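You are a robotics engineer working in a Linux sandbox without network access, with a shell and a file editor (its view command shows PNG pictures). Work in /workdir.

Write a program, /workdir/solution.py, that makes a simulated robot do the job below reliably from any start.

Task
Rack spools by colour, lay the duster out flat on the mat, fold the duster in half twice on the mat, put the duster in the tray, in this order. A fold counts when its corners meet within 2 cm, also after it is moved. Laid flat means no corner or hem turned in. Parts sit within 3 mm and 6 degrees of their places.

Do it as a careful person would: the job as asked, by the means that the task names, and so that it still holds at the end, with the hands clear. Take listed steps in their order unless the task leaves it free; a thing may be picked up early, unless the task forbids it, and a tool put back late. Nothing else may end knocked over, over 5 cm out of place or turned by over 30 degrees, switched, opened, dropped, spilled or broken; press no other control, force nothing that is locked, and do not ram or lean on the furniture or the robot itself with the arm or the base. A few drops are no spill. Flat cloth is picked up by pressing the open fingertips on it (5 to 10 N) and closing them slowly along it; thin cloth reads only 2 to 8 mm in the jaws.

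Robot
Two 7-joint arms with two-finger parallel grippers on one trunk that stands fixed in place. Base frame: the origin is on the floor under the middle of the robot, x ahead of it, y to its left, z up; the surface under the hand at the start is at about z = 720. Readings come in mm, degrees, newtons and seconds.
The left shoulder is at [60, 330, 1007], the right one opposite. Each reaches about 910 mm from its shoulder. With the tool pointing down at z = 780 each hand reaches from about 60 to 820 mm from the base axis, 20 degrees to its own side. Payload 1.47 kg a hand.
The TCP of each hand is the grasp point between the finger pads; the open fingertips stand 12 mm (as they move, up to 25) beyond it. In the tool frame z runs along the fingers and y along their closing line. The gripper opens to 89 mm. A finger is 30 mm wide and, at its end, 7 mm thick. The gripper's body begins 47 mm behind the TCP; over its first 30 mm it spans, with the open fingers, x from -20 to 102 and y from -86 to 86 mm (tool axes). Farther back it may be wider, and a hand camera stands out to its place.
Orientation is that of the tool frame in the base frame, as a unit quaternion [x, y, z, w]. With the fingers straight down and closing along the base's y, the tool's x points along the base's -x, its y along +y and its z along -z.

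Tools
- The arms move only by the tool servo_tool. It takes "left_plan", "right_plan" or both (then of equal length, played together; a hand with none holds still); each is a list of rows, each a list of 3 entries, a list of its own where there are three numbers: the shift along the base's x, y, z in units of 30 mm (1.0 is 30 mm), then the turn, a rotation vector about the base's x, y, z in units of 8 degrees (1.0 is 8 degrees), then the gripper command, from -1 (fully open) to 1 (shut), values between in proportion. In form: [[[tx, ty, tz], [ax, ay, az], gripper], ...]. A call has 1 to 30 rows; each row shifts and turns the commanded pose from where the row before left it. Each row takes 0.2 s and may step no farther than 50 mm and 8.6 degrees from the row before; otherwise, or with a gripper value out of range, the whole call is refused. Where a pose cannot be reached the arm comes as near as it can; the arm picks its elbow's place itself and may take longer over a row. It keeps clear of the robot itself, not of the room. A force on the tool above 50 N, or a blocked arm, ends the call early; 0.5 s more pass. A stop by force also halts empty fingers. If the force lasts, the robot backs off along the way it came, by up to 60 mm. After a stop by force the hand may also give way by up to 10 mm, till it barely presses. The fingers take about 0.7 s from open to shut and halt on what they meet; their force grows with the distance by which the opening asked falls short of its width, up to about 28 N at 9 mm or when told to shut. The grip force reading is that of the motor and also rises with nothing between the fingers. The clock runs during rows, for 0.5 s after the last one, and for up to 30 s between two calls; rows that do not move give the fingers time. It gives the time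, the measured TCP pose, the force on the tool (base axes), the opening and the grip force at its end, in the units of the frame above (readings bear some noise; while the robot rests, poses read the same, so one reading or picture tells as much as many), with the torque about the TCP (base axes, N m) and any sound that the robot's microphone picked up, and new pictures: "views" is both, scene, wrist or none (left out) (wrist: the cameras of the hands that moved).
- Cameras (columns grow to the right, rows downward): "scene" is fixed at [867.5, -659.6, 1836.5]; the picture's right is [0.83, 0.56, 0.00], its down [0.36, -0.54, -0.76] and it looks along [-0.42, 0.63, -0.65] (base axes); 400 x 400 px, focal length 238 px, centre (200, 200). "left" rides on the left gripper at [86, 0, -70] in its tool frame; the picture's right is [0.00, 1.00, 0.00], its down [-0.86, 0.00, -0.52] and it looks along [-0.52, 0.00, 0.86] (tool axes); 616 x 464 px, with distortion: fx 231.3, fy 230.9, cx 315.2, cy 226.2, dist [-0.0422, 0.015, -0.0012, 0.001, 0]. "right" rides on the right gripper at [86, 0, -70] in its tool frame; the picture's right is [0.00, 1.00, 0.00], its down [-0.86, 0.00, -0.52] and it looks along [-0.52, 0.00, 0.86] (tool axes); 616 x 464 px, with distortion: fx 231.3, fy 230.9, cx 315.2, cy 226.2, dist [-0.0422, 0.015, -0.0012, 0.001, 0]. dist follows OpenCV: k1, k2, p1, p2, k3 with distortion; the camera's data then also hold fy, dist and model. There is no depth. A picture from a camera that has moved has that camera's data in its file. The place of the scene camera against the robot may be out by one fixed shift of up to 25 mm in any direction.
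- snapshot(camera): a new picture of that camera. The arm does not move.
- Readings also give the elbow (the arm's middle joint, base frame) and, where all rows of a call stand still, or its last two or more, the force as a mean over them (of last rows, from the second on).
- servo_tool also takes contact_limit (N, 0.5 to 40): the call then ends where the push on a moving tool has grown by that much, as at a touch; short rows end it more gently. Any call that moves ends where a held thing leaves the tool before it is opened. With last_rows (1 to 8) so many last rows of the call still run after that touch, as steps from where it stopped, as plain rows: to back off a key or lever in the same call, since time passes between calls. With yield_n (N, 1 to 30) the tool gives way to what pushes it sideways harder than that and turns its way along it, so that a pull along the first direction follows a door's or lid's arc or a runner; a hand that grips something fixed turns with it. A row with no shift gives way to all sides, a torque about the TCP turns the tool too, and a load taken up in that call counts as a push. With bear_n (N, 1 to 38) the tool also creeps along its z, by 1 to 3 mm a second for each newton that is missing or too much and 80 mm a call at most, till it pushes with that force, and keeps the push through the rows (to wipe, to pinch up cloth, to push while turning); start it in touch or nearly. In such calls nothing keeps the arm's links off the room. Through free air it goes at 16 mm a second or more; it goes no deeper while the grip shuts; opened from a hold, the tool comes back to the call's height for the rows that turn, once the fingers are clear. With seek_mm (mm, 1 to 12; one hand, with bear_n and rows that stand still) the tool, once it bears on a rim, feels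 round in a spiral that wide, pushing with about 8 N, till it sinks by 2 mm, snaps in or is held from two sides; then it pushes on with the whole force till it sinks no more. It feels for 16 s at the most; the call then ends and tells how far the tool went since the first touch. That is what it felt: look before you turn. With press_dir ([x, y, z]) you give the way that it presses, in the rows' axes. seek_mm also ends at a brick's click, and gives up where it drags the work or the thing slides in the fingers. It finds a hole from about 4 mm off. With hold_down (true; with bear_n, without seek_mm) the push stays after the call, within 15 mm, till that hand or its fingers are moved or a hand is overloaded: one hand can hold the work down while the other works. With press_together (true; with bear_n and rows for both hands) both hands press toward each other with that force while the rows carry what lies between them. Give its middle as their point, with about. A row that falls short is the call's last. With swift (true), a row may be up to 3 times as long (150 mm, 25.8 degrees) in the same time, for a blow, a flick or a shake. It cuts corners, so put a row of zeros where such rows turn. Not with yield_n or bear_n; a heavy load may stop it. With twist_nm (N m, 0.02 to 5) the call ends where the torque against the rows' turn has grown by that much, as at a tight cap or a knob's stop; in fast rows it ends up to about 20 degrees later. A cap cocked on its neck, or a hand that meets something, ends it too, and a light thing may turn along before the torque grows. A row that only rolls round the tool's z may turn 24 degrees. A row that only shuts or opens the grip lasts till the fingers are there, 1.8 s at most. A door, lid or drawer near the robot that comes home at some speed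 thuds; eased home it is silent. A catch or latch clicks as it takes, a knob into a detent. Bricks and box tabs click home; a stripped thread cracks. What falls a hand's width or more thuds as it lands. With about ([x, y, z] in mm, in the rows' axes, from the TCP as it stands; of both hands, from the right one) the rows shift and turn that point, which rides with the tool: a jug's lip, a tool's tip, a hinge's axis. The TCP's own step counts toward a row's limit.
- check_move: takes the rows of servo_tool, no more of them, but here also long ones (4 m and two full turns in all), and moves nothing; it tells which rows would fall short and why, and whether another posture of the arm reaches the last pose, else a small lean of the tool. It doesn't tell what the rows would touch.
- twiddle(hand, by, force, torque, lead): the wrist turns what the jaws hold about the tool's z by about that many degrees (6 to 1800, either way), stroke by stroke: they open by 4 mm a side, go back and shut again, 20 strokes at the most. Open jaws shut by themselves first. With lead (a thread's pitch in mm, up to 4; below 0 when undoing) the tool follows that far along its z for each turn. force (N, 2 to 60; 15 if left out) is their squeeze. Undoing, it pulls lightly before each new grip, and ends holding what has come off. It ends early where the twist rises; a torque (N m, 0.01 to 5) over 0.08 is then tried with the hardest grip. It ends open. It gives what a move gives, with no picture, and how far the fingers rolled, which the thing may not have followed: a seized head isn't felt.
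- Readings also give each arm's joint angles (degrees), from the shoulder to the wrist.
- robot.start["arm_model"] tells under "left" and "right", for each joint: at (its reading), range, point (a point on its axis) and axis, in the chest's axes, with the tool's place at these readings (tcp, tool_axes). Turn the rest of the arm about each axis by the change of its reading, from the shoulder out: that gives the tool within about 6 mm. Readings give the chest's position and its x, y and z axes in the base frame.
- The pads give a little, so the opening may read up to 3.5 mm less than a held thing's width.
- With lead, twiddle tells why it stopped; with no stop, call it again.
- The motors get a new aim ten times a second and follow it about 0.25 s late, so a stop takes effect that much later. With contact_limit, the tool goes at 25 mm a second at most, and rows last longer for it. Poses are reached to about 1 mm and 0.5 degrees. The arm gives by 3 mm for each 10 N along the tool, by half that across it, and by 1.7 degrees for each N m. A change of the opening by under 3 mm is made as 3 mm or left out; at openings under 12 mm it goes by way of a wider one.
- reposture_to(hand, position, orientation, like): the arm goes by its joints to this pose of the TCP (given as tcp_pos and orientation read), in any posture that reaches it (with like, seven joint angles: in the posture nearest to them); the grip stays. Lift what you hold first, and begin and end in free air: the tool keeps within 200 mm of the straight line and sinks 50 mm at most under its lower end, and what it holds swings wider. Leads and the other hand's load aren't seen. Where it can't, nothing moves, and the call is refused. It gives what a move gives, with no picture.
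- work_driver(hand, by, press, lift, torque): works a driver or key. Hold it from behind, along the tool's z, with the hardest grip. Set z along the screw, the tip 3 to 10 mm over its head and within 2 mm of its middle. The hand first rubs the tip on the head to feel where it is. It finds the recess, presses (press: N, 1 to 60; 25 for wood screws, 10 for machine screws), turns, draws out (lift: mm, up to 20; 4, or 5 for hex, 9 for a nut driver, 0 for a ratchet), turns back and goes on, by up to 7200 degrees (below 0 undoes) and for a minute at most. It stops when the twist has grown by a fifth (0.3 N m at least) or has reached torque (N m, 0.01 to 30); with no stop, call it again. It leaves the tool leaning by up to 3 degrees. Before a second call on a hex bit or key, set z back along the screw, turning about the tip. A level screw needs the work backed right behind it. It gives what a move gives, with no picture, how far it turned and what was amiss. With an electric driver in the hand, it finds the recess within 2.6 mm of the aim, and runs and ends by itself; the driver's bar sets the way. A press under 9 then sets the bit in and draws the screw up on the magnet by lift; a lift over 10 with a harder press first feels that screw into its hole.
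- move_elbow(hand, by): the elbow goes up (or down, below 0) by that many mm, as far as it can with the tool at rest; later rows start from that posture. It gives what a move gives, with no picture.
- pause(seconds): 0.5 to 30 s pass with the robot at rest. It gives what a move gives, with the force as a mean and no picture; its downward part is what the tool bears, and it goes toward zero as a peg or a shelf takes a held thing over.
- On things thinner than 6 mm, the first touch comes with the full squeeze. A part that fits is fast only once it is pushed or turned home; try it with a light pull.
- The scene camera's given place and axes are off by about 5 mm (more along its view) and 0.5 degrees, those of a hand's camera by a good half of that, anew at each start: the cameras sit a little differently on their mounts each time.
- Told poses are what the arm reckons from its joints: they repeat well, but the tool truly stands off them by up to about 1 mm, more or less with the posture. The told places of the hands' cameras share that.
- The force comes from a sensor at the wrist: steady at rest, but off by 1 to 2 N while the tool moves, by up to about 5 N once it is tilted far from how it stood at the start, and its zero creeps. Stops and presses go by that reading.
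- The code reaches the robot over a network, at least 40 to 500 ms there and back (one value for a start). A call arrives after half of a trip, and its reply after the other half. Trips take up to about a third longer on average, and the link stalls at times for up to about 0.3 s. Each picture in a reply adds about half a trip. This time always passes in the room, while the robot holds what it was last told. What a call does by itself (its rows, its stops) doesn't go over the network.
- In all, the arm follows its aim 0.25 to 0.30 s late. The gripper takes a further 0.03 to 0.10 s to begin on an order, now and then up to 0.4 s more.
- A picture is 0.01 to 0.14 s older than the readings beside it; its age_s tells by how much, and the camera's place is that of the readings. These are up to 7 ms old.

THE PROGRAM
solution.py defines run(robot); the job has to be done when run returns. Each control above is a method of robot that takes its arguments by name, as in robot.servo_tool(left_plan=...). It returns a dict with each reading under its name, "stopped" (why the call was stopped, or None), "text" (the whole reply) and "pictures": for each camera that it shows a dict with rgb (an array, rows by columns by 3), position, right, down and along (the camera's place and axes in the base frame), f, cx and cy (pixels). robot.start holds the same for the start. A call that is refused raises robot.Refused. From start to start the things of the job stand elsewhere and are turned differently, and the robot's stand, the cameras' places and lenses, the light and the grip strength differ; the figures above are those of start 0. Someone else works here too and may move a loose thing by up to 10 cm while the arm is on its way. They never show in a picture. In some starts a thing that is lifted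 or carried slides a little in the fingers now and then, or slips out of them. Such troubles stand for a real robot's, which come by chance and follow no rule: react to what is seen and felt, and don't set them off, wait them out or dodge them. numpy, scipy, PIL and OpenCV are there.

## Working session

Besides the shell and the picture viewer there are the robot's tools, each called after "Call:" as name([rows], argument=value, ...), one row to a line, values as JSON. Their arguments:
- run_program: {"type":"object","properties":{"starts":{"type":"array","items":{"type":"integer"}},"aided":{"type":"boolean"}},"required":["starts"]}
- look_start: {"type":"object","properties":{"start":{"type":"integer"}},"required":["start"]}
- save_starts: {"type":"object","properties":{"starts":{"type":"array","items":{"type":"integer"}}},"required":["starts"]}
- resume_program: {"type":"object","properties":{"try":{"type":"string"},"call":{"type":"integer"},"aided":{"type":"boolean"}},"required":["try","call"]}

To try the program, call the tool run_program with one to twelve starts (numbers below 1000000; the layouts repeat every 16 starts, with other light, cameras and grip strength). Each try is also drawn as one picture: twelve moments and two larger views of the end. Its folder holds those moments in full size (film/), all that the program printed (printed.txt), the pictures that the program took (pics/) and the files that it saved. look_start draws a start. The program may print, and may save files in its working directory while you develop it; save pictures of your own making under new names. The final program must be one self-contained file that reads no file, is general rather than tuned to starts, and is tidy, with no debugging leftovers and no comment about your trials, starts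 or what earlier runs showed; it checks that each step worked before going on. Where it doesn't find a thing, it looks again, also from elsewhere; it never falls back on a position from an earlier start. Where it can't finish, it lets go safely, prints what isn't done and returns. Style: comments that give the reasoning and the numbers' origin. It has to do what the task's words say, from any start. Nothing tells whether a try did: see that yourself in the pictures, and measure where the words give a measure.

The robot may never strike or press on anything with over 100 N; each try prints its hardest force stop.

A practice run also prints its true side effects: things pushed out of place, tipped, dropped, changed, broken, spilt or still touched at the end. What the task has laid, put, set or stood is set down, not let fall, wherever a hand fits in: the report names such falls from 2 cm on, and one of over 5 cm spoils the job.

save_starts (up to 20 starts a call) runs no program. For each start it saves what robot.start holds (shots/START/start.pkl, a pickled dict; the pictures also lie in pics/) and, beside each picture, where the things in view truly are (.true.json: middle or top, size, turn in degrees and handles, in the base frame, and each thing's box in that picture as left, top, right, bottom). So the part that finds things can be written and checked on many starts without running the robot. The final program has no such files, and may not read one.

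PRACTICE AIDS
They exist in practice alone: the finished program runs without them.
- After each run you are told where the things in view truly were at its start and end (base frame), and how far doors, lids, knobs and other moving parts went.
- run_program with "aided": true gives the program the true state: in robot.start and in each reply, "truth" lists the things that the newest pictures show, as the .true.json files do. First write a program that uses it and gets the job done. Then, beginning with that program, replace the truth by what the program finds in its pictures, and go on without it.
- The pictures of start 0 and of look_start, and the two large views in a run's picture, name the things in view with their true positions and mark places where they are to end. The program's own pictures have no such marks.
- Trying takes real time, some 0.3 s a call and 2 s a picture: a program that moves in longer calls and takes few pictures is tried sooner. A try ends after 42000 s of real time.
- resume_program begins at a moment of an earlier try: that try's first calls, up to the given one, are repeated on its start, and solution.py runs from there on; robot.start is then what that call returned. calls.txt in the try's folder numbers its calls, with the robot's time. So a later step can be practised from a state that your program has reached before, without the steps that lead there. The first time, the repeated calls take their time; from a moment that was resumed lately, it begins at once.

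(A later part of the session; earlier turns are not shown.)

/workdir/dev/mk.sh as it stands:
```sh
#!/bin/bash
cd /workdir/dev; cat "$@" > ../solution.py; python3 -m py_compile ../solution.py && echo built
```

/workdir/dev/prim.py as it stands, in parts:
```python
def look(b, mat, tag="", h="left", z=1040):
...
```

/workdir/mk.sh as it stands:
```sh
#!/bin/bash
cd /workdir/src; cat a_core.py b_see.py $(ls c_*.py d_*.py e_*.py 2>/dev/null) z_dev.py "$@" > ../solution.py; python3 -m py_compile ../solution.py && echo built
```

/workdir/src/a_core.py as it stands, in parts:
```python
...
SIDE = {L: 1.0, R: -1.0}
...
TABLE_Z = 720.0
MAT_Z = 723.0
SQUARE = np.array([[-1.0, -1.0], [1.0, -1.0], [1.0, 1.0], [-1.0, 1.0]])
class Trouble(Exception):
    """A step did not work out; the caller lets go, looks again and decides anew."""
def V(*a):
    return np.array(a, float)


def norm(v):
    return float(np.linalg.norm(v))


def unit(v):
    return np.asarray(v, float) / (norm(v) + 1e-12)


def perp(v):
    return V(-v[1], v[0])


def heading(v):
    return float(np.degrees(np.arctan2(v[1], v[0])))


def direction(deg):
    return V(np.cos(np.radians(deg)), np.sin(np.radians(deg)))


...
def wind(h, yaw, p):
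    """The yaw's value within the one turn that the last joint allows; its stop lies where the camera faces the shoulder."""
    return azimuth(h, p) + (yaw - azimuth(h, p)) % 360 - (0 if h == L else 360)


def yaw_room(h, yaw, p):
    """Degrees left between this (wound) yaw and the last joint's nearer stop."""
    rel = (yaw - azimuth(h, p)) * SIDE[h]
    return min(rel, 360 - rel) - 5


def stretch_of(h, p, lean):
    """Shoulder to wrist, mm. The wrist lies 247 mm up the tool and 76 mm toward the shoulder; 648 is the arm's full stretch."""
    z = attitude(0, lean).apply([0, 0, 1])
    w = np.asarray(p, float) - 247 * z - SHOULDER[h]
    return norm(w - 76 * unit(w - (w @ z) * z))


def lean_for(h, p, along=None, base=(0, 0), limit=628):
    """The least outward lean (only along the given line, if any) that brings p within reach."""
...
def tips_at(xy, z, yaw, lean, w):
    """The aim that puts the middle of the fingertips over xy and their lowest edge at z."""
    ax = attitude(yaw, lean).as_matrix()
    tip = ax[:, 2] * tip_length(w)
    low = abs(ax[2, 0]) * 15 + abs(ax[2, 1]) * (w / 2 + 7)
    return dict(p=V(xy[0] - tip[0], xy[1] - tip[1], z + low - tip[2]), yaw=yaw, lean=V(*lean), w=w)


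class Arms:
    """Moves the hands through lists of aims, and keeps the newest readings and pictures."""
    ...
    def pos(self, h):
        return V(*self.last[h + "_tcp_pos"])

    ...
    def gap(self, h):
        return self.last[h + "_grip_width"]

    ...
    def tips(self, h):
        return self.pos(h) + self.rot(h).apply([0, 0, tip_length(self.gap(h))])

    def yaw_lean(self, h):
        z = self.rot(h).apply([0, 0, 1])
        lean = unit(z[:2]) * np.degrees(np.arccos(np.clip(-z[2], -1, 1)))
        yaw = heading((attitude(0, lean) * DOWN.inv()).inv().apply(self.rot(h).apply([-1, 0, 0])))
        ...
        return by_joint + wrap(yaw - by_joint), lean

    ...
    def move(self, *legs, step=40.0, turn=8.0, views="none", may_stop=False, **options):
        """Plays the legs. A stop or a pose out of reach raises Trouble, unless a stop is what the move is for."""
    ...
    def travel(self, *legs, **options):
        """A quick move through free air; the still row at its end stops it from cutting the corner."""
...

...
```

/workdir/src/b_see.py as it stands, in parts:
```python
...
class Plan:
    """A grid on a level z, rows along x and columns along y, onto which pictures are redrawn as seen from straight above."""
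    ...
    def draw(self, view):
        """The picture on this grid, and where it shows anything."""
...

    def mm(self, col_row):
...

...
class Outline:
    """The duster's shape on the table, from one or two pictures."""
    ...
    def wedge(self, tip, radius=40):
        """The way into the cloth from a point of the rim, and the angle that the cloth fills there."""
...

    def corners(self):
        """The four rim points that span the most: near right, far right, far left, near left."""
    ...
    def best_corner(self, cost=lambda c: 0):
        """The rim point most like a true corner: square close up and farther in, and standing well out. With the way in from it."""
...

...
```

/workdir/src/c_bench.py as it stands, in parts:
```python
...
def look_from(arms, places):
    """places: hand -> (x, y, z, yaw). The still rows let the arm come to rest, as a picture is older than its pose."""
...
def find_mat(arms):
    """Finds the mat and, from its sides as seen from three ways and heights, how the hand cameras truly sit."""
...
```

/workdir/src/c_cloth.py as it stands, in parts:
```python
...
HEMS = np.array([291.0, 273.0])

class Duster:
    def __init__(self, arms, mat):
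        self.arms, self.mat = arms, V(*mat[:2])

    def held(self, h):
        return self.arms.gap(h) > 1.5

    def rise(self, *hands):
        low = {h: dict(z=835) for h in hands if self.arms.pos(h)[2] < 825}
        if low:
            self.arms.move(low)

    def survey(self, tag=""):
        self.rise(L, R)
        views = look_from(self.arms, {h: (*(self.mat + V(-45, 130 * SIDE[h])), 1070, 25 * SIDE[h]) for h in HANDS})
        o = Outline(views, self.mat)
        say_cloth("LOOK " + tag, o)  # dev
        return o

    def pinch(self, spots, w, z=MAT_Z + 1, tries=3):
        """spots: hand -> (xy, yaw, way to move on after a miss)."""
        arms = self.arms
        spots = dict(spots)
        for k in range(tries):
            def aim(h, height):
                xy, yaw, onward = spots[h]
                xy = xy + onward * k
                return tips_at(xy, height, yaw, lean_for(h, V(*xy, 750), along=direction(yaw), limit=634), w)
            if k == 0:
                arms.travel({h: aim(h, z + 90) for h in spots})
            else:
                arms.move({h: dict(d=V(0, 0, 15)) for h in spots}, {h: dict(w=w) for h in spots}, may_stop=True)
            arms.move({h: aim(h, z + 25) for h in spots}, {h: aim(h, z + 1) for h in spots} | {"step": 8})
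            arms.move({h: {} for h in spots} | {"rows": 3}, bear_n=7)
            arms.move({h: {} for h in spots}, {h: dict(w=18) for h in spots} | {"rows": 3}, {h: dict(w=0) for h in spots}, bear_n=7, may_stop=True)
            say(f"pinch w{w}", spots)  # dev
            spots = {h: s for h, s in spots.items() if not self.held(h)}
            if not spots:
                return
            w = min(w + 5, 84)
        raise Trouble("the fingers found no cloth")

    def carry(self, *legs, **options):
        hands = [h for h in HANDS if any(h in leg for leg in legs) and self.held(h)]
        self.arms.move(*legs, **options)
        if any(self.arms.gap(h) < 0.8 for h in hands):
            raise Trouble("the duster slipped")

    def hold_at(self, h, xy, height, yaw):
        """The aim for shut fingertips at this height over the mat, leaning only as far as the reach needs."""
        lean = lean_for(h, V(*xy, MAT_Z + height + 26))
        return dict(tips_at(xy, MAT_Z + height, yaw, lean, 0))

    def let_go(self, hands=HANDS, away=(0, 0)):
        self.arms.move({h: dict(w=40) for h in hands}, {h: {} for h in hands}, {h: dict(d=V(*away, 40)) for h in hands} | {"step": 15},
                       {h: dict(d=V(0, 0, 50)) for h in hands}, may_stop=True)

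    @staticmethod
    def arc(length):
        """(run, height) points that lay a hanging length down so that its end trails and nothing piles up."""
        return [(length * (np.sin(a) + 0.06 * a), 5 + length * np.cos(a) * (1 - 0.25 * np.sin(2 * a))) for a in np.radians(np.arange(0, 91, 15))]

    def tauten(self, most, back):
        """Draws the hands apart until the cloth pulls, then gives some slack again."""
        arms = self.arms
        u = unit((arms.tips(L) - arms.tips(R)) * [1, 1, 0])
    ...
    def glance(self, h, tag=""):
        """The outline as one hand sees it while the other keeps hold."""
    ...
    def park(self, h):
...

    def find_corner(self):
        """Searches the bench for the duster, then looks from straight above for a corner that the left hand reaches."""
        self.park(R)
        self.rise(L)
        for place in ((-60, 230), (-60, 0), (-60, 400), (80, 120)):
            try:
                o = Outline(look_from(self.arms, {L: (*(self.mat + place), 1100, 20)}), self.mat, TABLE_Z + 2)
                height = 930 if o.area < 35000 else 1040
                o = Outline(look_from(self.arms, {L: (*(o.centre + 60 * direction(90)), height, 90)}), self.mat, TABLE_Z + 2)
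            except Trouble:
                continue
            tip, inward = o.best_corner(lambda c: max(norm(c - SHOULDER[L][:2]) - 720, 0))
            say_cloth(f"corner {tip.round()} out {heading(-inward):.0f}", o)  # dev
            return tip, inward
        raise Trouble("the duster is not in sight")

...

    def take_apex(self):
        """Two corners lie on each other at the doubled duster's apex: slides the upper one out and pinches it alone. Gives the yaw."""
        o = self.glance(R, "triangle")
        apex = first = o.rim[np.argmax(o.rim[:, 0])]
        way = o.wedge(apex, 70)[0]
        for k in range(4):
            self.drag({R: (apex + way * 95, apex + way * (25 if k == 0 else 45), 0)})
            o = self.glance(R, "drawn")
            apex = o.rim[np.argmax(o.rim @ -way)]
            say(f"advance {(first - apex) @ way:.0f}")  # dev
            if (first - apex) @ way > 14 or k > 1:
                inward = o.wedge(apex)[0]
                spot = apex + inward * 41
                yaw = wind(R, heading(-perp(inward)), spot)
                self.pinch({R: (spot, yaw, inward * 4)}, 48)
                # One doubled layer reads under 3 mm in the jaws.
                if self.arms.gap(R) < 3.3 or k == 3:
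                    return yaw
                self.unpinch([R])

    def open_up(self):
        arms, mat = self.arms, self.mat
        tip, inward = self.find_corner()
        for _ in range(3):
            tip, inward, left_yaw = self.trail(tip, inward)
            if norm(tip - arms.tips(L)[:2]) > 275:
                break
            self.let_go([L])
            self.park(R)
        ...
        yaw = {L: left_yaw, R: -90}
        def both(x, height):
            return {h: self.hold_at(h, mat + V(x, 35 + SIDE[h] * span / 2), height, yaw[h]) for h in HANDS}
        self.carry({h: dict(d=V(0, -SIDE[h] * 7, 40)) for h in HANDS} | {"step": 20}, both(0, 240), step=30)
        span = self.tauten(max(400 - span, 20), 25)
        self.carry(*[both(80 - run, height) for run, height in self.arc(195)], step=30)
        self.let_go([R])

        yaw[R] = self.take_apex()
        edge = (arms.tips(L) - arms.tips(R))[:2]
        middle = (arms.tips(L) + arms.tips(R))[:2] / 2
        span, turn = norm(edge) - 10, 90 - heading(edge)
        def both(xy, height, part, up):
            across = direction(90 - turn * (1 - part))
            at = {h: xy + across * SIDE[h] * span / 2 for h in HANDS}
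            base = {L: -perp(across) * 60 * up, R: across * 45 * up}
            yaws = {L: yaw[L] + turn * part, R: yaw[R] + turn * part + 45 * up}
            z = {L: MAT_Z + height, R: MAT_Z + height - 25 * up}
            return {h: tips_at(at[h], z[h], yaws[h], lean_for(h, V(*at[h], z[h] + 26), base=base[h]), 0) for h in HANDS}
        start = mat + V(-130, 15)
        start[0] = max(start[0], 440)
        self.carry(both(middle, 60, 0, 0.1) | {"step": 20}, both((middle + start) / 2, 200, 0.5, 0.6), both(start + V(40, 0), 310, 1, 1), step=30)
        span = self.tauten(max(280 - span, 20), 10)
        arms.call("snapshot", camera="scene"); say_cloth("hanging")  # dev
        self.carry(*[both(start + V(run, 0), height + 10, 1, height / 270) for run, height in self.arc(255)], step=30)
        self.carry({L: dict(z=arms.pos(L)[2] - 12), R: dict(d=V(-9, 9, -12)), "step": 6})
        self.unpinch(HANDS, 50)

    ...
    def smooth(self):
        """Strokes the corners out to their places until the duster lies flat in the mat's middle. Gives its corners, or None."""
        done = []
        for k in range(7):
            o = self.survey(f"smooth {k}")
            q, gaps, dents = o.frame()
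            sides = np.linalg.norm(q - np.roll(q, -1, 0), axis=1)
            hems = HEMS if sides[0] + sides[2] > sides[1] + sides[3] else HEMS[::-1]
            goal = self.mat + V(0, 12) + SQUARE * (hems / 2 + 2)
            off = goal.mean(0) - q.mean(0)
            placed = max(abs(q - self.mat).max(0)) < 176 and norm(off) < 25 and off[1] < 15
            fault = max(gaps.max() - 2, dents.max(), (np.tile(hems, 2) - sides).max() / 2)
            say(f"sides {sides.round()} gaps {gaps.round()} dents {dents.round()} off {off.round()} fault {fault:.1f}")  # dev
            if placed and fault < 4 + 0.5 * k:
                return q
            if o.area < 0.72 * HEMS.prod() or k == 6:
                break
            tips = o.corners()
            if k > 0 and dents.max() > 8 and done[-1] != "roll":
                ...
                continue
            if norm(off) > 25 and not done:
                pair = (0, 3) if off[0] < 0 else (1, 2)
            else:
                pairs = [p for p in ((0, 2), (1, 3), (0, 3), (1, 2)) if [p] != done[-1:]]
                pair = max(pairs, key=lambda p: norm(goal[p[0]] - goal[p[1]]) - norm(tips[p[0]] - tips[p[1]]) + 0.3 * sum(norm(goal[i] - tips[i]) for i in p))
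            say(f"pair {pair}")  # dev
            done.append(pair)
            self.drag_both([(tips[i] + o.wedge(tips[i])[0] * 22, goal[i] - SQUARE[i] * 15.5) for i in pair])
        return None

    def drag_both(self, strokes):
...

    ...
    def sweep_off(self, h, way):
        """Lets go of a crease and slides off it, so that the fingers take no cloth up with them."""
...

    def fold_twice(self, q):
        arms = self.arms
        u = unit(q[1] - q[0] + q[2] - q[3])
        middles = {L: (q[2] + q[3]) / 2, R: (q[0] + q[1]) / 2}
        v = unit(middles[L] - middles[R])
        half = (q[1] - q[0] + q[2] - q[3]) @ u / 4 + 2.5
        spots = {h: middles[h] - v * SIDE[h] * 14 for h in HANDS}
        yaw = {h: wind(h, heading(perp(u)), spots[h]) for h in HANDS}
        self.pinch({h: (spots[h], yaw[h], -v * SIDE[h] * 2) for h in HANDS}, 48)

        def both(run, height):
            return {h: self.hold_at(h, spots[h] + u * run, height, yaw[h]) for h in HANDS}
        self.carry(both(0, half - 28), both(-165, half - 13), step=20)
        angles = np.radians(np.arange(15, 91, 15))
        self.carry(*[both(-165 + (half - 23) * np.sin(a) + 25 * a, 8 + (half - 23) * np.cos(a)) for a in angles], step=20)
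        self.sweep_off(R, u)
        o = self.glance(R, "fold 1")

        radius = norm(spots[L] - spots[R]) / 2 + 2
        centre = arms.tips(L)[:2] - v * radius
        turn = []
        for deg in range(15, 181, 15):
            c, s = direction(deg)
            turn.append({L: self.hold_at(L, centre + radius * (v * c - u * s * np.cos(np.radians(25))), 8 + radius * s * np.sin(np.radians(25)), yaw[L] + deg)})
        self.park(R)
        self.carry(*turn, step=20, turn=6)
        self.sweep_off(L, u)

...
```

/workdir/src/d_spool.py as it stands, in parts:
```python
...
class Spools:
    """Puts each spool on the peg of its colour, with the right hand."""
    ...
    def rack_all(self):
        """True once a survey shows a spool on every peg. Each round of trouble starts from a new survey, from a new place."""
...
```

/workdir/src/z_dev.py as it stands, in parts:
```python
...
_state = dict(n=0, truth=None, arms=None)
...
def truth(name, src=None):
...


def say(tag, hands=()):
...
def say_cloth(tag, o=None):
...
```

```bash
cd /workdir
rm src/e_tray.py
python3 - <<'E'
s=open('src/c_bench.py').read()
s+='''

TRAY_SIDE, TRAY_RIM_Z = 225.0, 742.0


def tray_in(view, mat):
    """The red square in this picture, drawn at the height of its rim: x, y and turn. None if it isn't seen whole."""
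    plan = Plan(mat[:2] + V(50, 250), (330, 450), TRAY_RIM_Z, 1.5)
    rgb, clear = plan.draw(view)
    c = cv2.GaussianBlur(rgb, (0, 0), 1.0).astype(np.float32) + 4
    red = clear & (c[..., 0] - c[..., 1] > 0.28 * c.sum(-1))
    for rim in cv2.findContours(red.astype(np.uint8), cv2.RETR_EXTERNAL, cv2.CHAIN_APPROX_NONE)[0]:
        centre, size, turn = cv2.minAreaRect(plan.mm(rim[:, 0]).astype(np.float32))
        if max(abs(V(*size) - TRAY_SIDE)) < 25:
            return V(*centre, (turn + 45) % 90 - 45)
    return None


def look_down(arms, xy, z):
    """The left camera's picture of this spot from nearly straight above."""
    return look_from(arms, {L: (xy[0], xy[1] + 30, z, 90)})[0]


def find_tray(arms, mat):
    """From straight above only the rim shows in the tray's outline, so a first sight from anywhere is followed by one from there."""
    for place in ((60, 300), (0, 150), (0, 450), (100, 0)):
        tray = tray_in(look_down(arms, mat[:2] + place, 1080), mat)
        if tray is not None and (tray := tray_in(look_down(arms, tray, 980), mat)) is not None:
            say(f"tray {tray.round(1)}")  # dev
            return tray
    raise Trouble("the tray is not in sight")


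def from_tray(tray, xy):
    """How far points lie from the tray's middle along its sides, whichever way is farther; 105 mm is its inner wall."""
    d = np.asarray(xy, float) - tray[:2]
    return np.maximum(abs(d @ direction(tray[2])), abs(d @ direction(tray[2] + 90)))
'''
open('src/c_bench.py','w').write(s)

s=open('src/c_cloth.py').read()
def rep(a,b,new):
    global s
    i=s.index(a); j=s.index(b,i+1) if b else len(s)
    s=s[:i]+new+s[j:]
rep('class Duster','    def survey','''class Duster:
    def __init__(self, arms, mat):
        self.arms, self.mat = arms, V(*mat[:2])
        self.tray = None

    def held(self, h):
        return self.arms.asked[h] == 0 and self.arms.gap(h) > 1.5

    def rise(self, *hands):
        arms = self.arms
        low = [h for h in hands if arms.pos(h)[2] < 825]
        if low:
            arms.move({h: dict(z=835, lean=lean_for(h, V(*arms.pos(h)[:2], 835), base=arms.yaw_lean(h)[1], limit=638)) for h in low})

''')
rep('    def pinch','    def carry','''    def pinch_aim(self, h, xy, z, yaw, w):
        """Both fingertips must bear, so the hand leans only square to their closing line."""
        return tips_at(xy, z, yaw, lean_for(h, V(*xy, 750), along=direction(yaw), limit=634), w)

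    def can_pinch(self, h, xy, yaw, w):
        """Within reach, with the camera off the table and no finger on the tray's rim."""
        aim = self.pinch_aim(h, xy, MAT_Z, yaw, w)
        fingers = from_tray(self.tray, [xy + direction(yaw) * a + direction(yaw + 90) * b for a in (-15, 15) for b in (-w / 2 - 8, 0, w / 2 + 8)])
        return (yaw_room(h, yaw, xy) > 5 and -40 < aim["lean"] @ direction(yaw) < 19 and (fingers.max() < 102 or fingers.min() > 118)
                and all(stretch_of(h, aim["p"] + V(0, 0, up), aim["lean"]) < 644 for up in (0, 60)))

    def nip(self, spots, w):
        """spots: hand -> (xy, yaw). Presses the open fingertips on the cloth and shuts them slowly. Gives the hands that caught none."""
        arms = self.arms
        def aims(height):
            return {h: self.pinch_aim(h, xy, MAT_Z + height, yaw, w) for h, (xy, yaw) in spots.items()}
        still = {h: {} for h in spots}
        if any(arms.pos(h)[2] > 800 for h in spots):
            arms.travel(aims(85))
        else:
            arms.move({h: dict(d=V(0, 0, 15)) for h in spots}, {h: dict(w=w) for h in spots}, may_stop=True)
        arms.move(aims(26), aims(2) | {"step": 8})
        arms.move(still | {"rows": 3}, bear_n=7)
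        arms.move(still, {h: dict(w=18) for h in spots} | {"rows": 3}, {h: dict(w=0) for h in spots}, bear_n=7, may_stop=True)
        say(f"pinch w{w}", spots)  # dev
        return [h for h in spots if not self.held(h)]

    def pinch(self, h, xy, yaw, w, onward):
        """After a miss, tries again a little farther in and wider."""
        for k in range(3):
            if not self.nip({h: (xy + onward * k, yaw)}, min(w + 5 * k, 84)):
                return
        raise Trouble("the fingers found no cloth")

''')
rep('    def let_go','    @staticmethod','''    def let_go(self, *hands):
        self.arms.move({h: dict(w=40) for h in hands}, {h: {} for h in hands}, {h: dict(d=V(0, 0, 40)) for h in hands} | {"step": 15}, may_stop=True)
        self.rise(*hands)

''')
rep('    def find_corner','    def take_apex','''    def search(self):
        """Finds the duster anywhere on the bench, and gives its outline from straight above."""
        self.park(R)
        self.rise(L)
        for place in ((-60, 180), (-60, -50), (-60, 400), (80, 120)):
            try:
                o = Outline([look_down(self.arms, self.mat + place, 1100)], self.mat, TABLE_Z + 2)
                o = Outline([look_down(self.arms, o.centre, 930 if o.area < 30000 else 1040)], self.mat, TABLE_Z + 2)
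                say_cloth("found", o)  # dev
                return o
            except Trouble:
                pass
        raise Trouble("the duster is not in sight")

    def corner_yaw(self, tip, inward):
        """The left hand's best yaw for a pinch that closes across this corner; None if it can't get there."""
        spot = tip + inward * 21
        yaws = [y for y in (wind(L, heading(inward * s), spot) for s in (1, -1)) if self.can_pinch(L, spot, y, 50)]
        return max(yaws, key=lambda y: yaw_room(L, y, spot) + (y > 180) * 40, default=None)

    def trail(self, tip, inward):
        """Hangs the duster from the left hand by one tip and trails it over the mat; gives the far tip, which then is a corner."""
        arms, mat = self.arms, self.mat
        spot, yaw = tip + inward * 21, self.corner_yaw(tip, inward)
        if yaw is None:
            raise Trouble("the hand can't get at a corner")
        self.pinch(L, spot, yaw, 40, inward * 6)
        start = mat + V(-70, -100)
        lay_yaw = 270 if yaw > 150 else 90
        self.carry({L: self.hold_at(L, spot, 50, yaw), "step": 20}, {L: self.hold_at(L, spot * 0.6 + mat * 0.4, 300, yaw)},
                   {L: self.hold_at(L, start + V(0, 40), 420, lay_yaw)})
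        self.carry(*[{L: self.hold_at(L, start + V(0, run), height, lay_yaw)} for run, height in self.arc(350)], step=30)
        o = self.glance(R, "trail")
        held = arms.tips(L)[:2]
        tip = max(o.polygon, key=lambda c: norm(c - held) - 0.3 * max(o.wedge(c, 25)[1], 100))
        say(f"tip {tip.round()} angle {o.wedge(tip)[1]:.0f} length {norm(tip - held):.0f}")  # dev
        return tip, o.wedge(tip)[0], lay_yaw

''')
s=s.replace("self.pinch({R: (spot, yaw, inward * 4)}, 48)","self.pinch(R, spot, yaw, 48, inward * 4)")
rep('    def open_up','        yaw[R] = self.take_apex()','''    def open_up(self, o, least):
        arms, mat = self.arms, self.mat
        tip, inward = o.best_corner(lambda c: 500 * (self.corner_yaw(c, o.wedge(c, 26)[0]) is None))
        say(f"corner {tip.round()} out {heading(-inward):.0f}")  # dev
        for k in range(3):
            tip, inward, left_yaw = self.trail(tip, inward)
            if norm(tip - arms.tips(L)[:2]) > 295 - 25 * k:
                break
            self.let_go(L)
            self.park(R)
        else:
            raise Trouble("the duster stays bunched")
        spot = tip + inward * 22
        self.pinch(R, spot, wind(R, heading(-inward), spot), 56, inward * 8)
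        span = norm((arms.tips(L) - arms.tips(R))[:2]) - 15
        yaw = {L: left_yaw, R: -90}
        def both(x, height):
            return {h: self.hold_at(h, mat + V(x, 35 + SIDE[h] * span / 2), height, yaw[h]) for h in HANDS}
        self.carry({h: dict(d=V(0, -SIDE[h] * 7, 40)) for h in HANDS} | {"step": 20}, both(0, 240), step=30)
        span = self.tauten(max(400 - span, 20), 25)
        say(f"span {span + 25:.0f}")  # dev
        self.carry(*[both(80 - run, height) for run, height in self.arc(195)], step=30)
        if span + 25 < least:
            raise Trouble("the hands do not hold two corners")
        self.let_go(R)

''')
s=s.replace("start = mat + V(-130, 15)","start = mat + V(-135, 45)")
s=s.replace("goal = self.mat + V(0, 12)","goal = self.mat + V(0, 20)").replace("and off[1] < 15","and off[1] < 18")
rep('    def fold_twice',None,'''    def take_middles(self, q):
        """Pinches the middles of the side hems. A miss may have dragged the hem, so that hand looks again. Gives the hands' yaws."""
        missed, yaw = HANDS, {}
        for k in range(3):
            spots = {}
            for h in missed:
                near, far = (q if k == 0 else self.glance(h, "missed").corners())[[3, 2] if h == L else [0, 1]]
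                across = perp(unit(q[1] - q[0] + q[2] - q[3]))
                xy = (near + far) / 2 - across * SIDE[h] * 14
                yaw[h] = wind(h, heading(across), xy)
                spots[h] = xy, yaw[h]
            missed = self.nip(spots, 56 + 3 * k)
            if not missed:
                return yaw
        raise Trouble("the fingers do not catch a hem")

    def fold_once(self, q):
        arms = self.arms
        yaw = self.take_middles(q)
        half = norm(q[1] - q[0] + q[2] - q[3]) / 4 + 2.5
        span = norm((arms.tips(L) - arms.tips(R))[:2])
        self.carry({h: dict(d=V(0, 0, half - 28)) for h in HANDS}, step=20)

        def both(run, height):
            return {h: self.hold_at(h, self.mat + V(run - 170, 33 + SIDE[h] * span / 2), height, wind(h, 90, self.mat)) for h in HANDS}
        angles = np.radians(np.arange(15, 91, 15))
        self.carry(both(0, half - 13), *[both((half - 23) * np.sin(a) + 25 * a, 8 + (half - 23) * np.cos(a)) for a in angles], step=20)
        self.sweep_off(R, V(1, 0))
        o = self.glance(R, "fold 1")
        q = o.corners()
        depth = np.ptp(o.rim[abs(o.rim[:, 1] - q[0][1] - 45) < 25] @ perp(unit(q[3] - q[0])))
        say(f"width {norm(q[3] - q[0]):.0f} depth {depth:.0f} right {norm(q[1] - q[0]):.0f}")  # dev
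        if abs(norm(q[3] - q[0]) + 2 * depth - HEMS.sum()) > 30:
            raise Trouble("the first fold is askew")
        return q[0], q[3]

    def fold_again(self, right, left):
        arms = self.arms
        v = unit(left - right)
        u = -perp(v)
        grip, yaw = arms.tips(L)[:2], arms.yaw_lean(L)[0]
        radius = (grip - (left + right) / 2) @ v + 1
        turn = []
        for deg in range(15, 181, 15):
            c, s = direction(deg)
            xy = grip + v * radius * (c - 1) + u * (5 * deg / 180 - radius * s * np.cos(np.radians(25)))
            turn.append({L: self.hold_at(L, xy, 8 + radius * s * np.sin(np.radians(25)), yaw + deg)})
        self.park(R)
        self.carry(*turn, step=20, turn=6)
        self.sweep_off(L, u)

    def packet(self, xy):
        """Looks at the twice folded duster about this spot. Gives its outline, if that still is a quarter of the whole."""
        self.rise(L)
        o = Outline([look_down(self.arms, xy, 950)], self.mat, MAT_Z + 4)
        if norm(o.centre - xy) > 45:
            o = Outline([look_down(self.arms, o.centre, 950)], self.mat, MAT_Z + 4)
        size = sorted(cv2.minAreaRect(o.rim.astype(np.float32))[1])
        say_cloth(f"packet {np.round(size)} fill {o.area / np.prod(size):.2f}", o)  # dev
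        if max(size - HEMS[::-1] / 2) > 20 or not 0.86 < o.area / (HEMS.prod() / 4) < 1.14:
            raise Trouble("the duster is not folded in four")
        return o

    def stow(self):
        arms = self.arms
        xy = self.mat + V(-80, -35)
        for _ in range(4):
            self.tray = find_tray(arms, self.mat)
            o = self.packet(xy)
            if from_tray(self.tray, o.rim).max() < 106:
                return
            q = o.corners()
            way = unit(q[2] - q[0])
            spot = q[2] - way * 22
            yaw = wind(L, heading(-way), spot)
            if not self.can_pinch(L, spot, yaw, 84):
                break
            self.pinch(L, spot, yaw, 84, -way * 2)
            path = unit(self.tray[:2] - o.centre)
            goal = self.tray[:2] + unit(path + 0.2 * way) * (norm(q[2] - q[0]) / 2 - 20)
            run = norm(goal - spot)
            try:
                self.carry(*[{L: self.hold_at(L, goal + (spot - goal) * min(left / run, 1), height, yaw)} for left, height in ((run - 20, 45), (70, 45), (20, 22), (0, 5))], step=15)
                xy = self.tray[:2]
            except Trouble:
                xy = arms.tips(L)[:2] - path * 80
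            self.let_go(L)
        raise Trouble("the duster does not go into the tray")

    def put_aside(self):
        """After trouble: lowers what the hands still hold onto the mat, and lets go."""
        arms = self.arms
        high = [h for h in HANDS if self.held(h) and arms.tips(h)[2] > MAT_Z + 25]
        try:
            if high:
                arms.move({h: self.hold_at(h, self.mat + V(-50, 20 + 120 * SIDE[h]), 15, arms.yaw_lean(h)[0]) for h in high}, step=20, may_stop=True)
        except Trouble:
            pass
        for h in HANDS:
            try:
                if arms.pos(h)[2] < 825 or arms.asked[h] == 0:
                    self.let_go(h)
            except Trouble:
                pass

    def fold_and_stow(self):
        """True once the duster is seen folded in the tray. After any trouble it starts anew from how the duster then lies."""
        for attempt in range(10):
            try:
                if self.tray is None:
                    self.tray = find_tray(self.arms, self.mat)
                o = self.search()
                if o.area < 0.74 * HEMS.prod() or attempt % 2:
                    self.open_up(o, 365 - 10 * max(attempt - 2, 0))
                self.fold_again(*self.fold_once(self.smooth()))
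                self.stow()
                return True
            except Trouble as trouble:
                say("TROUBLE " + str(trouble), HANDS)  # dev
                self.put_aside()
        return False
''')
s=s.replace('''            self.drag_both([(tips[i] + o.wedge(tips[i])[0] * 22, goal[i] - SQUARE[i] * 15.5) for i in pair])
        return None''','''            self.drag_both([(tips[i] + o.wedge(tips[i])[0] * 22, goal[i] - SQUARE[i] * 15.5) for i in pair])
        raise Trouble("the duster does not come flat")''')
open('src/c_cloth.py','w').write(s)
E
cat > src/r1.py <<'E'


def run(robot):
    arms = Arms(robot)
    _state["arms"] = arms
    mat = find_mat(arms)
    cloth = Duster(arms, mat)
    cloth.park(L)
    say(f"SPOOLS {Spools(arms, mat).rack_all()}")
    say(f"DUSTER {cloth.fold_and_stow()}")
    c = V(*truth("duster")[0]["own_corners"][0])[:2]
    for yaw in (60, 150):
        look_from(arms, {L: (*(c + V(20, 20) + 10 * direction(yaw)), 860, yaw)})
    cloth.park(L)
E
./mk.sh r1.py
```

```text
built
```

Call:
run_program(starts=[0,2,3,6,10,13], aided=true)

```text
start 0: the program ran to its end; ended at 1136 s after 417 calls; force stops 0; side effects: none; picture: runs/065_start0/film.png
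truly, at the start (base frame, mm): spool middle [555.0, -374.0, 746.0], turned -101.0 degrees; spool middle [434.0, -334.0, 746.0], turned -98.0 degrees; spool middle [573.0, -455.0, 746.0], turned 7.0 degrees; spool middle [548.0, -297.0, 746.0], turned 128.0 degrees; spool middle [487.0, -427.0, 746.0], turned 179.0 degrees; spool middle [679.0, -333.0, 746.0], turned 95.0 degrees; duster middle [516.0, 349.0, 737.0], its own corners [[547.0, 467.0, 721.0], [516.0, 372.0, 720.0], [438.0, 277.0, 721.0], [550.0, 338.0, 721.0]], 26% lying open; mat top [600.0, 25.0, 723.0], turned -90.0 degrees; duster tray top [730.0, 350.0, 724.0], turned -90.0 degrees; spool rack middle [605.0, -205.0, 749.0], turned -90.0 degrees
truly, at the end (base frame, mm): spool middle [449.0, -205.0, 764.0], turned -55.0 degrees; spool middle [511.0, -205.0, 764.0], turned -98.0 degrees; spool middle [573.0, -205.0, 764.0], turned 6.0 degrees; spool middle [636.0, -205.0, 764.0], turned 172.0 degrees; spool middle [697.0, -205.0, 764.0], turned 179.0 degrees; spool middle [760.0, -205.0, 764.0], turned 95.0 degrees; duster middle [695.0, 70.0, 731.0], its own corners [[718.0, 130.0, 765.0], [757.0, -17.0, 724.0], [560.0, -69.0, 724.0], [651.0, 168.0, 724.0]], 54% lying open; mat top [600.0, 25.0, 723.0], turned -90.0 degrees; duster tray top [730.0, 350.0, 724.0], turned -90.0 degrees; spool rack middle [604.0, -205.0, 749.0], turned -90.0 degrees; tray middle [730.0, 350.0, 731.0], turned -90.0 degrees; short divider middle [560.0, 773.0, 737.0], turned 0.0 degrees

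start 2: the program ran to its end; ended at 1193 s after 426 calls; force stops 0; side effects: none; picture: runs/065_start2/film.png
truly, at the start (base frame, mm): spool middle [562.0, -565.0, 746.0], turned 124.0 degrees; spool middle [540.0, -404.0, 746.0], turned 77.0 degrees; spool middle [751.0, -514.0, 746.0], turned 25.0 degrees; spool middle [634.0, -402.0, 746.0], turned 117.0 degrees; spool middle [551.0, -484.0, 746.0], turned 31.0 degrees; spool middle [758.0, -404.0, 746.0], turned -158.0 degrees; duster middle [507.0, 302.0, 739.0], its own corners [[547.0, 394.0, 721.0], [494.0, 308.0, 721.0], [549.0, 285.0, 727.0], [549.0, 359.0, 721.0]], 28% lying open; mat top [650.0, -75.0, 723.0], turned -90.0 degrees; duster tray top [780.0, 250.0, 724.0], turned -90.0 degrees
truly, at the end (base frame, mm): spool middle [499.0, -301.0, 764.0], turned 124.0 degrees; spool middle [561.0, -301.0, 764.0], turned 107.0 degrees; spool middle [623.0, -301.0, 764.0], turned 25.0 degrees; spool middle [685.0, -301.0, 764.0], turned 114.0 degrees; spool middle [747.0, -301.0, 764.0], turned 60.0 degrees; spool middle [810.0, -301.0, 764.0], turned -158.0 degrees; duster middle [570.0, 137.0, 733.0], its own corners [[647.0, 207.0, 721.0], [548.0, 53.0, 737.0], [594.0, -6.0, 741.0], [523.0, 159.0, 725.0]], 32% lying open; mat top [650.0, -75.0, 723.0], turned -90.0 degrees; duster tray top [780.0, 250.0, 724.0], turned -90.0 degrees; spool rack middle [654.0, -301.0, 749.0], turned -90.0 degrees; tray middle [780.0, 250.0, 731.0], turned -90.0 degrees; short divider middle [610.0, 673.0, 737.0], turned 0.0 degrees

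start 3: the program ran to its end; ended at 1275 s after 477 calls; force stops 0; side effects: none; picture: runs/065_start3/film.png
truly, at the start (base frame, mm): spool middle [563.0, -403.0, 746.0], turned -93.0 degrees; spool middle [347.0, -368.0, 746.0], turned 15.0 degrees; spool middle [748.0, -323.0, 746.0], turned -6.0 degrees; spool middle [472.0, -347.0, 746.0], turned -165.0 degrees; spool middle [420.0, -489.0, 746.0], turned -128.0 degrees; spool middle [665.0, -339.0, 746.0], turned 116.0 degrees; duster middle [406.0, 361.0, 737.0], its own corners [[440.0, 469.0, 721.0], [406.0, 383.0, 720.0], [395.0, 326.0, 755.0], [460.0, 416.0, 721.0]], 24% lying open; mat top [500.0, -25.0, 723.0], turned -90.0 degrees; duster tray top [630.0, 300.0, 724.0], turned -90.0 degrees; tray middle [630.0, 300.0, 731.0], turned -90.0 degrees; blue shorts middle [504.0, -798.0, 740.0], its own corners (two of the hem, then the upper outer ends) [[566.0, -874.0, 751.0], [466.0, -805.0, 721.0], [569.0, -786.0, 722.0], [542.0, -893.0, 730.0]], the middle of its top edge [614.0, -854.0, 723.0], 25% lying open
truly, at the end (base frame, mm): spool middle [351.0, -254.0, 764.0], turned -93.0 degrees; spool middle [413.0, -254.0, 764.0], turned 14.0 degrees; spool middle [475.0, -254.0, 764.0], turned 39.0 degrees; spool middle [537.0, -254.0, 764.0], turned -166.0 degrees; spool middle [599.0, -254.0, 764.0], turned -128.0 degrees; spool middle [660.0, -254.0, 764.0], turned 161.0 degrees; duster middle [422.0, 234.0, 730.0], its own corners [[426.0, 234.0, 743.0], [478.0, 157.0, 745.0], [367.0, 112.0, 724.0], [390.0, 245.0, 743.0]], 31% lying open; mat top [500.0, -25.0, 723.0], turned -90.0 degrees; duster tray top [630.0, 300.0, 724.0], turned -90.0 degrees; spool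 rack middle [506.0, -254.0, 749.0], turned -90.0 degrees; tray middle [630.0, 300.0, 731.0], turned -90.0 degrees; short divider middle [460.0, 723.0, 737.0], turned 0.0 degrees

start 6: the program ran to its end; ended at 378 s after 150 calls; force stops 0; side effects: none; picture: runs/065_start6/film.png
truly, at the start (base frame, mm): spool middle [538.0, -297.0, 746.0], turned 76.0 degrees; spool middle [386.0, -131.0, 746.0], turned 117.0 degrees; spool middle [701.0, -138.0, 746.0], turned -4.0 degrees; spool middle [538.0, -93.0, 746.0], turned -4.0 degrees; spool middle [434.0, -238.0, 746.0], turned 172.0 degrees; spool middle [615.0, -104.0, 746.0], turned -5.0 degrees; duster middle [411.0, 517.0, 736.0], its own corners [[448.0, 635.0, 721.0], [405.0, 545.0, 721.0], [372.0, 500.0, 722.0], [468.0, 520.0, 721.0]], 27% lying open; mat top [550.0, 225.0, 723.0], turned -90.0 degrees; duster tray top [680.0, 550.0, 724.0], turned -90.0 degrees; spool rack middle [555.0, -5.0, 749.0], turned -90.0 degrees; tray middle [680.0, 550.0, 731.0], turned -90.0 degrees
truly, at the end (base frame, mm): spool middle [399.0, -6.0, 764.0], turned 76.0 degrees; spool middle [461.0, -5.0, 764.0], turned 119.0 degrees; spool middle [523.0, -6.0, 764.0], turned -5.0 degrees; spool middle [585.0, -5.0, 764.0], turned -5.0 degrees; spool middle [647.0, -5.0, 764.0], turned 172.0 degrees; spool middle [709.0, -5.0, 764.0], turned -6.0 degrees; duster middle [663.0, 563.0, 730.0], its own corners [[601.0, 502.0, 736.0], [604.0, 496.0, 733.0], [600.0, 485.0, 730.0], [602.0, 488.0, 725.0]], 24% lying open; mat top [550.0, 225.0, 723.0], turned -90.0 degrees; duster tray top [680.0, 550.0, 724.0], turned -90.0 degrees; tray middle [680.0, 550.0, 731.0], turned -90.0 degrees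; spool rack middle [554.0, -5.0, 749.0], turned -90.0 degrees; blue shorts middle [554.0, -548.0, 740.0], its own corners (two of the hem, then the upper outer ends) [[616.0, -624.0, 751.0], [516.0, -555.0, 721.0], [619.0, -536.0, 722.0], [592.0, -643.0, 730.0]], the middle of its top edge [664.0, -604.0, 723.0], 25% lying open; short divider middle [510.0, 973.0, 737.0], turned 0.0 degrees

start 10: the program ran to its end; ended at 1482 s after 587 calls; force stops 0; side effects: none; picture: runs/065_start10/film.png
truly, at the start (base frame, mm): spool middle [609.0, -655.0, 746.0], turned 136.0 degrees; spool middle [555.0, -522.0, 746.0], turned 24.0 degrees; spool middle [749.0, -522.0, 746.0], turned -54.0 degrees; spool middle [621.0, -441.0, 746.0], turned -47.0 degrees; spool middle [431.0, -492.0, 746.0], turned 68.0 degrees; spool middle [746.0, -436.0, 746.0], turned -6.0 degrees; duster middle [477.0, 170.0, 737.0], its own corners [[490.0, 282.0, 721.0], [451.0, 180.0, 721.0], [462.0, 145.0, 766.0], [538.0, 214.0, 721.0]], 27% lying open; mat top [600.0, -125.0, 723.0], turned -90.0 degrees; duster tray top [730.0, 200.0, 724.0], turned -90.0 degrees; spool rack middle [605.0, -355.0, 749.0], turned -90.0 degrees; tray middle [730.0, 200.0, 731.0], turned -90.0 degrees
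truly, at the end (base frame, mm): spool middle [449.0, -352.0, 764.0], turned 136.0 degrees; spool middle [511.0, -352.0, 764.0], turned 24.0 degrees; spool middle [573.0, -353.0, 764.0], turned -54.0 degrees; spool middle [635.0, -353.0, 764.0], turned -75.0 degrees; spool middle [697.0, -353.0, 764.0], turned 68.0 degrees; spool middle [759.0, -353.0, 764.0], turned -51.0 degrees; duster middle [606.0, -91.0, 725.0], its own corners [[458.0, 29.0, 724.0], [727.0, 17.0, 734.0], [746.0, -223.0, 724.0], [482.0, -216.0, 724.0]], 92% lying open; mat top [600.0, -125.0, 723.0], turned -90.0 degrees; duster tray top [730.0, 200.0, 724.0], turned -90.0 degrees; spool rack middle [604.0, -353.0, 749.0], turned -90.0 degrees; tray middle [730.0, 200.0, 731.0], turned -90.0 degrees

start 13: the program crashed; ended at 949 s after 345 calls; force stops 0; side effects: none; picture: runs/065_start13/film.png
truly, at the start (base frame, mm): spool middle [540.0, -363.0, 746.0], turned 7.0 degrees; spool middle [358.0, -316.0, 746.0], turned 118.0 degrees; spool middle [572.0, -438.0, 746.0], turned -66.0 degrees; spool middle [498.0, -274.0, 746.0], turned -142.0 degrees; spool middle [447.0, -437.0, 746.0], turned -47.0 degrees; spool middle [586.0, -250.0, 746.0], turned 7.0 degrees; duster middle [414.0, 389.0, 736.0], its own corners [[478.0, 479.0, 721.0], [427.0, 399.0, 721.0], [417.0, 363.0, 734.0], [473.0, 433.0, 721.0]], 29% lying open; mat top [550.0, 75.0, 723.0], turned -90.0 degrees; duster tray top [680.0, 400.0, 724.0], turned -90.0 degrees; spool rack middle [555.0, -155.0, 749.0], turned -90.0 degrees; tray middle [680.0, 400.0, 731.0], turned -90.0 degrees
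truly, at the end (base frame, mm): spool middle [460.0, -155.0, 764.0], turned 117.0 degrees; spool middle [522.0, -155.0, 764.0], turned -71.0 degrees; spool middle [584.0, -156.0, 764.0], turned -141.0 degrees; spool middle [646.0, -156.0, 764.0], turned -46.0 degrees; spool middle [708.0, -156.0, 764.0], turned 7.0 degrees; duster middle [450.0, 110.0, 726.0], its own corners [[410.0, -88.0, 724.0], [577.0, 104.0, 737.0], [432.0, 310.0, 734.0], [553.0, 81.0, 726.0]], 49% lying open; mat top [550.0, 75.0, 723.0], turned -90.0 degrees; duster tray top [680.0, 400.0, 724.0], turned -90.0 degrees; spool rack middle [553.0, -155.0, 749.0], turned -90.0 degrees; tray middle [680.0, 400.0, 731.0], turned -90.0 degrees
Traceback (most recent call last):
  File "solution.py", line 1365, in run
    look_from(arms, {L: (*(c + V(20, 20) + 10 * direction(yaw)), 860, yaw)})
    ~~~~~~~~~^^^^^^^^^^^^^^^^^^^^^^^^^^^^^^^^^^^^^^^^^^^^^^^^^^^^^^^^^^^^^^^
  File "solution.py", line 421, in look_from
    arms.travel(aims, {h: {} for h in aims} | {"rows": 4}, views="wrist")
    ~~~~~~~~~~~^^^^^^^^^^^^^^^^^^^^^^^^^^^^^^^^^^^^^^^^^^^^^^^^^^^^^^^^^^
  File "solution.py", line 187, in travel
    return self.move(*legs, {h: {} for h in HANDS if any(h in leg for leg in legs)}, step=100, turn=22, swift=True, **options)
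           ~~~~~~~~~^^^^^^^^^^^^^^^^^^^^^^^^^^^^^^^^^^^^^^^^^^^^^^^^^^^^^^^^^^^^^^^^^^^^^^^^^^^^^^^^^^^^^^^^^^^^^^^^^^^^^^^^^^
  File "solution.py", line 180, in move
    raise Trouble(reply["stopped"] or "out of reach")
<run_path>.Trouble: out of reach
```

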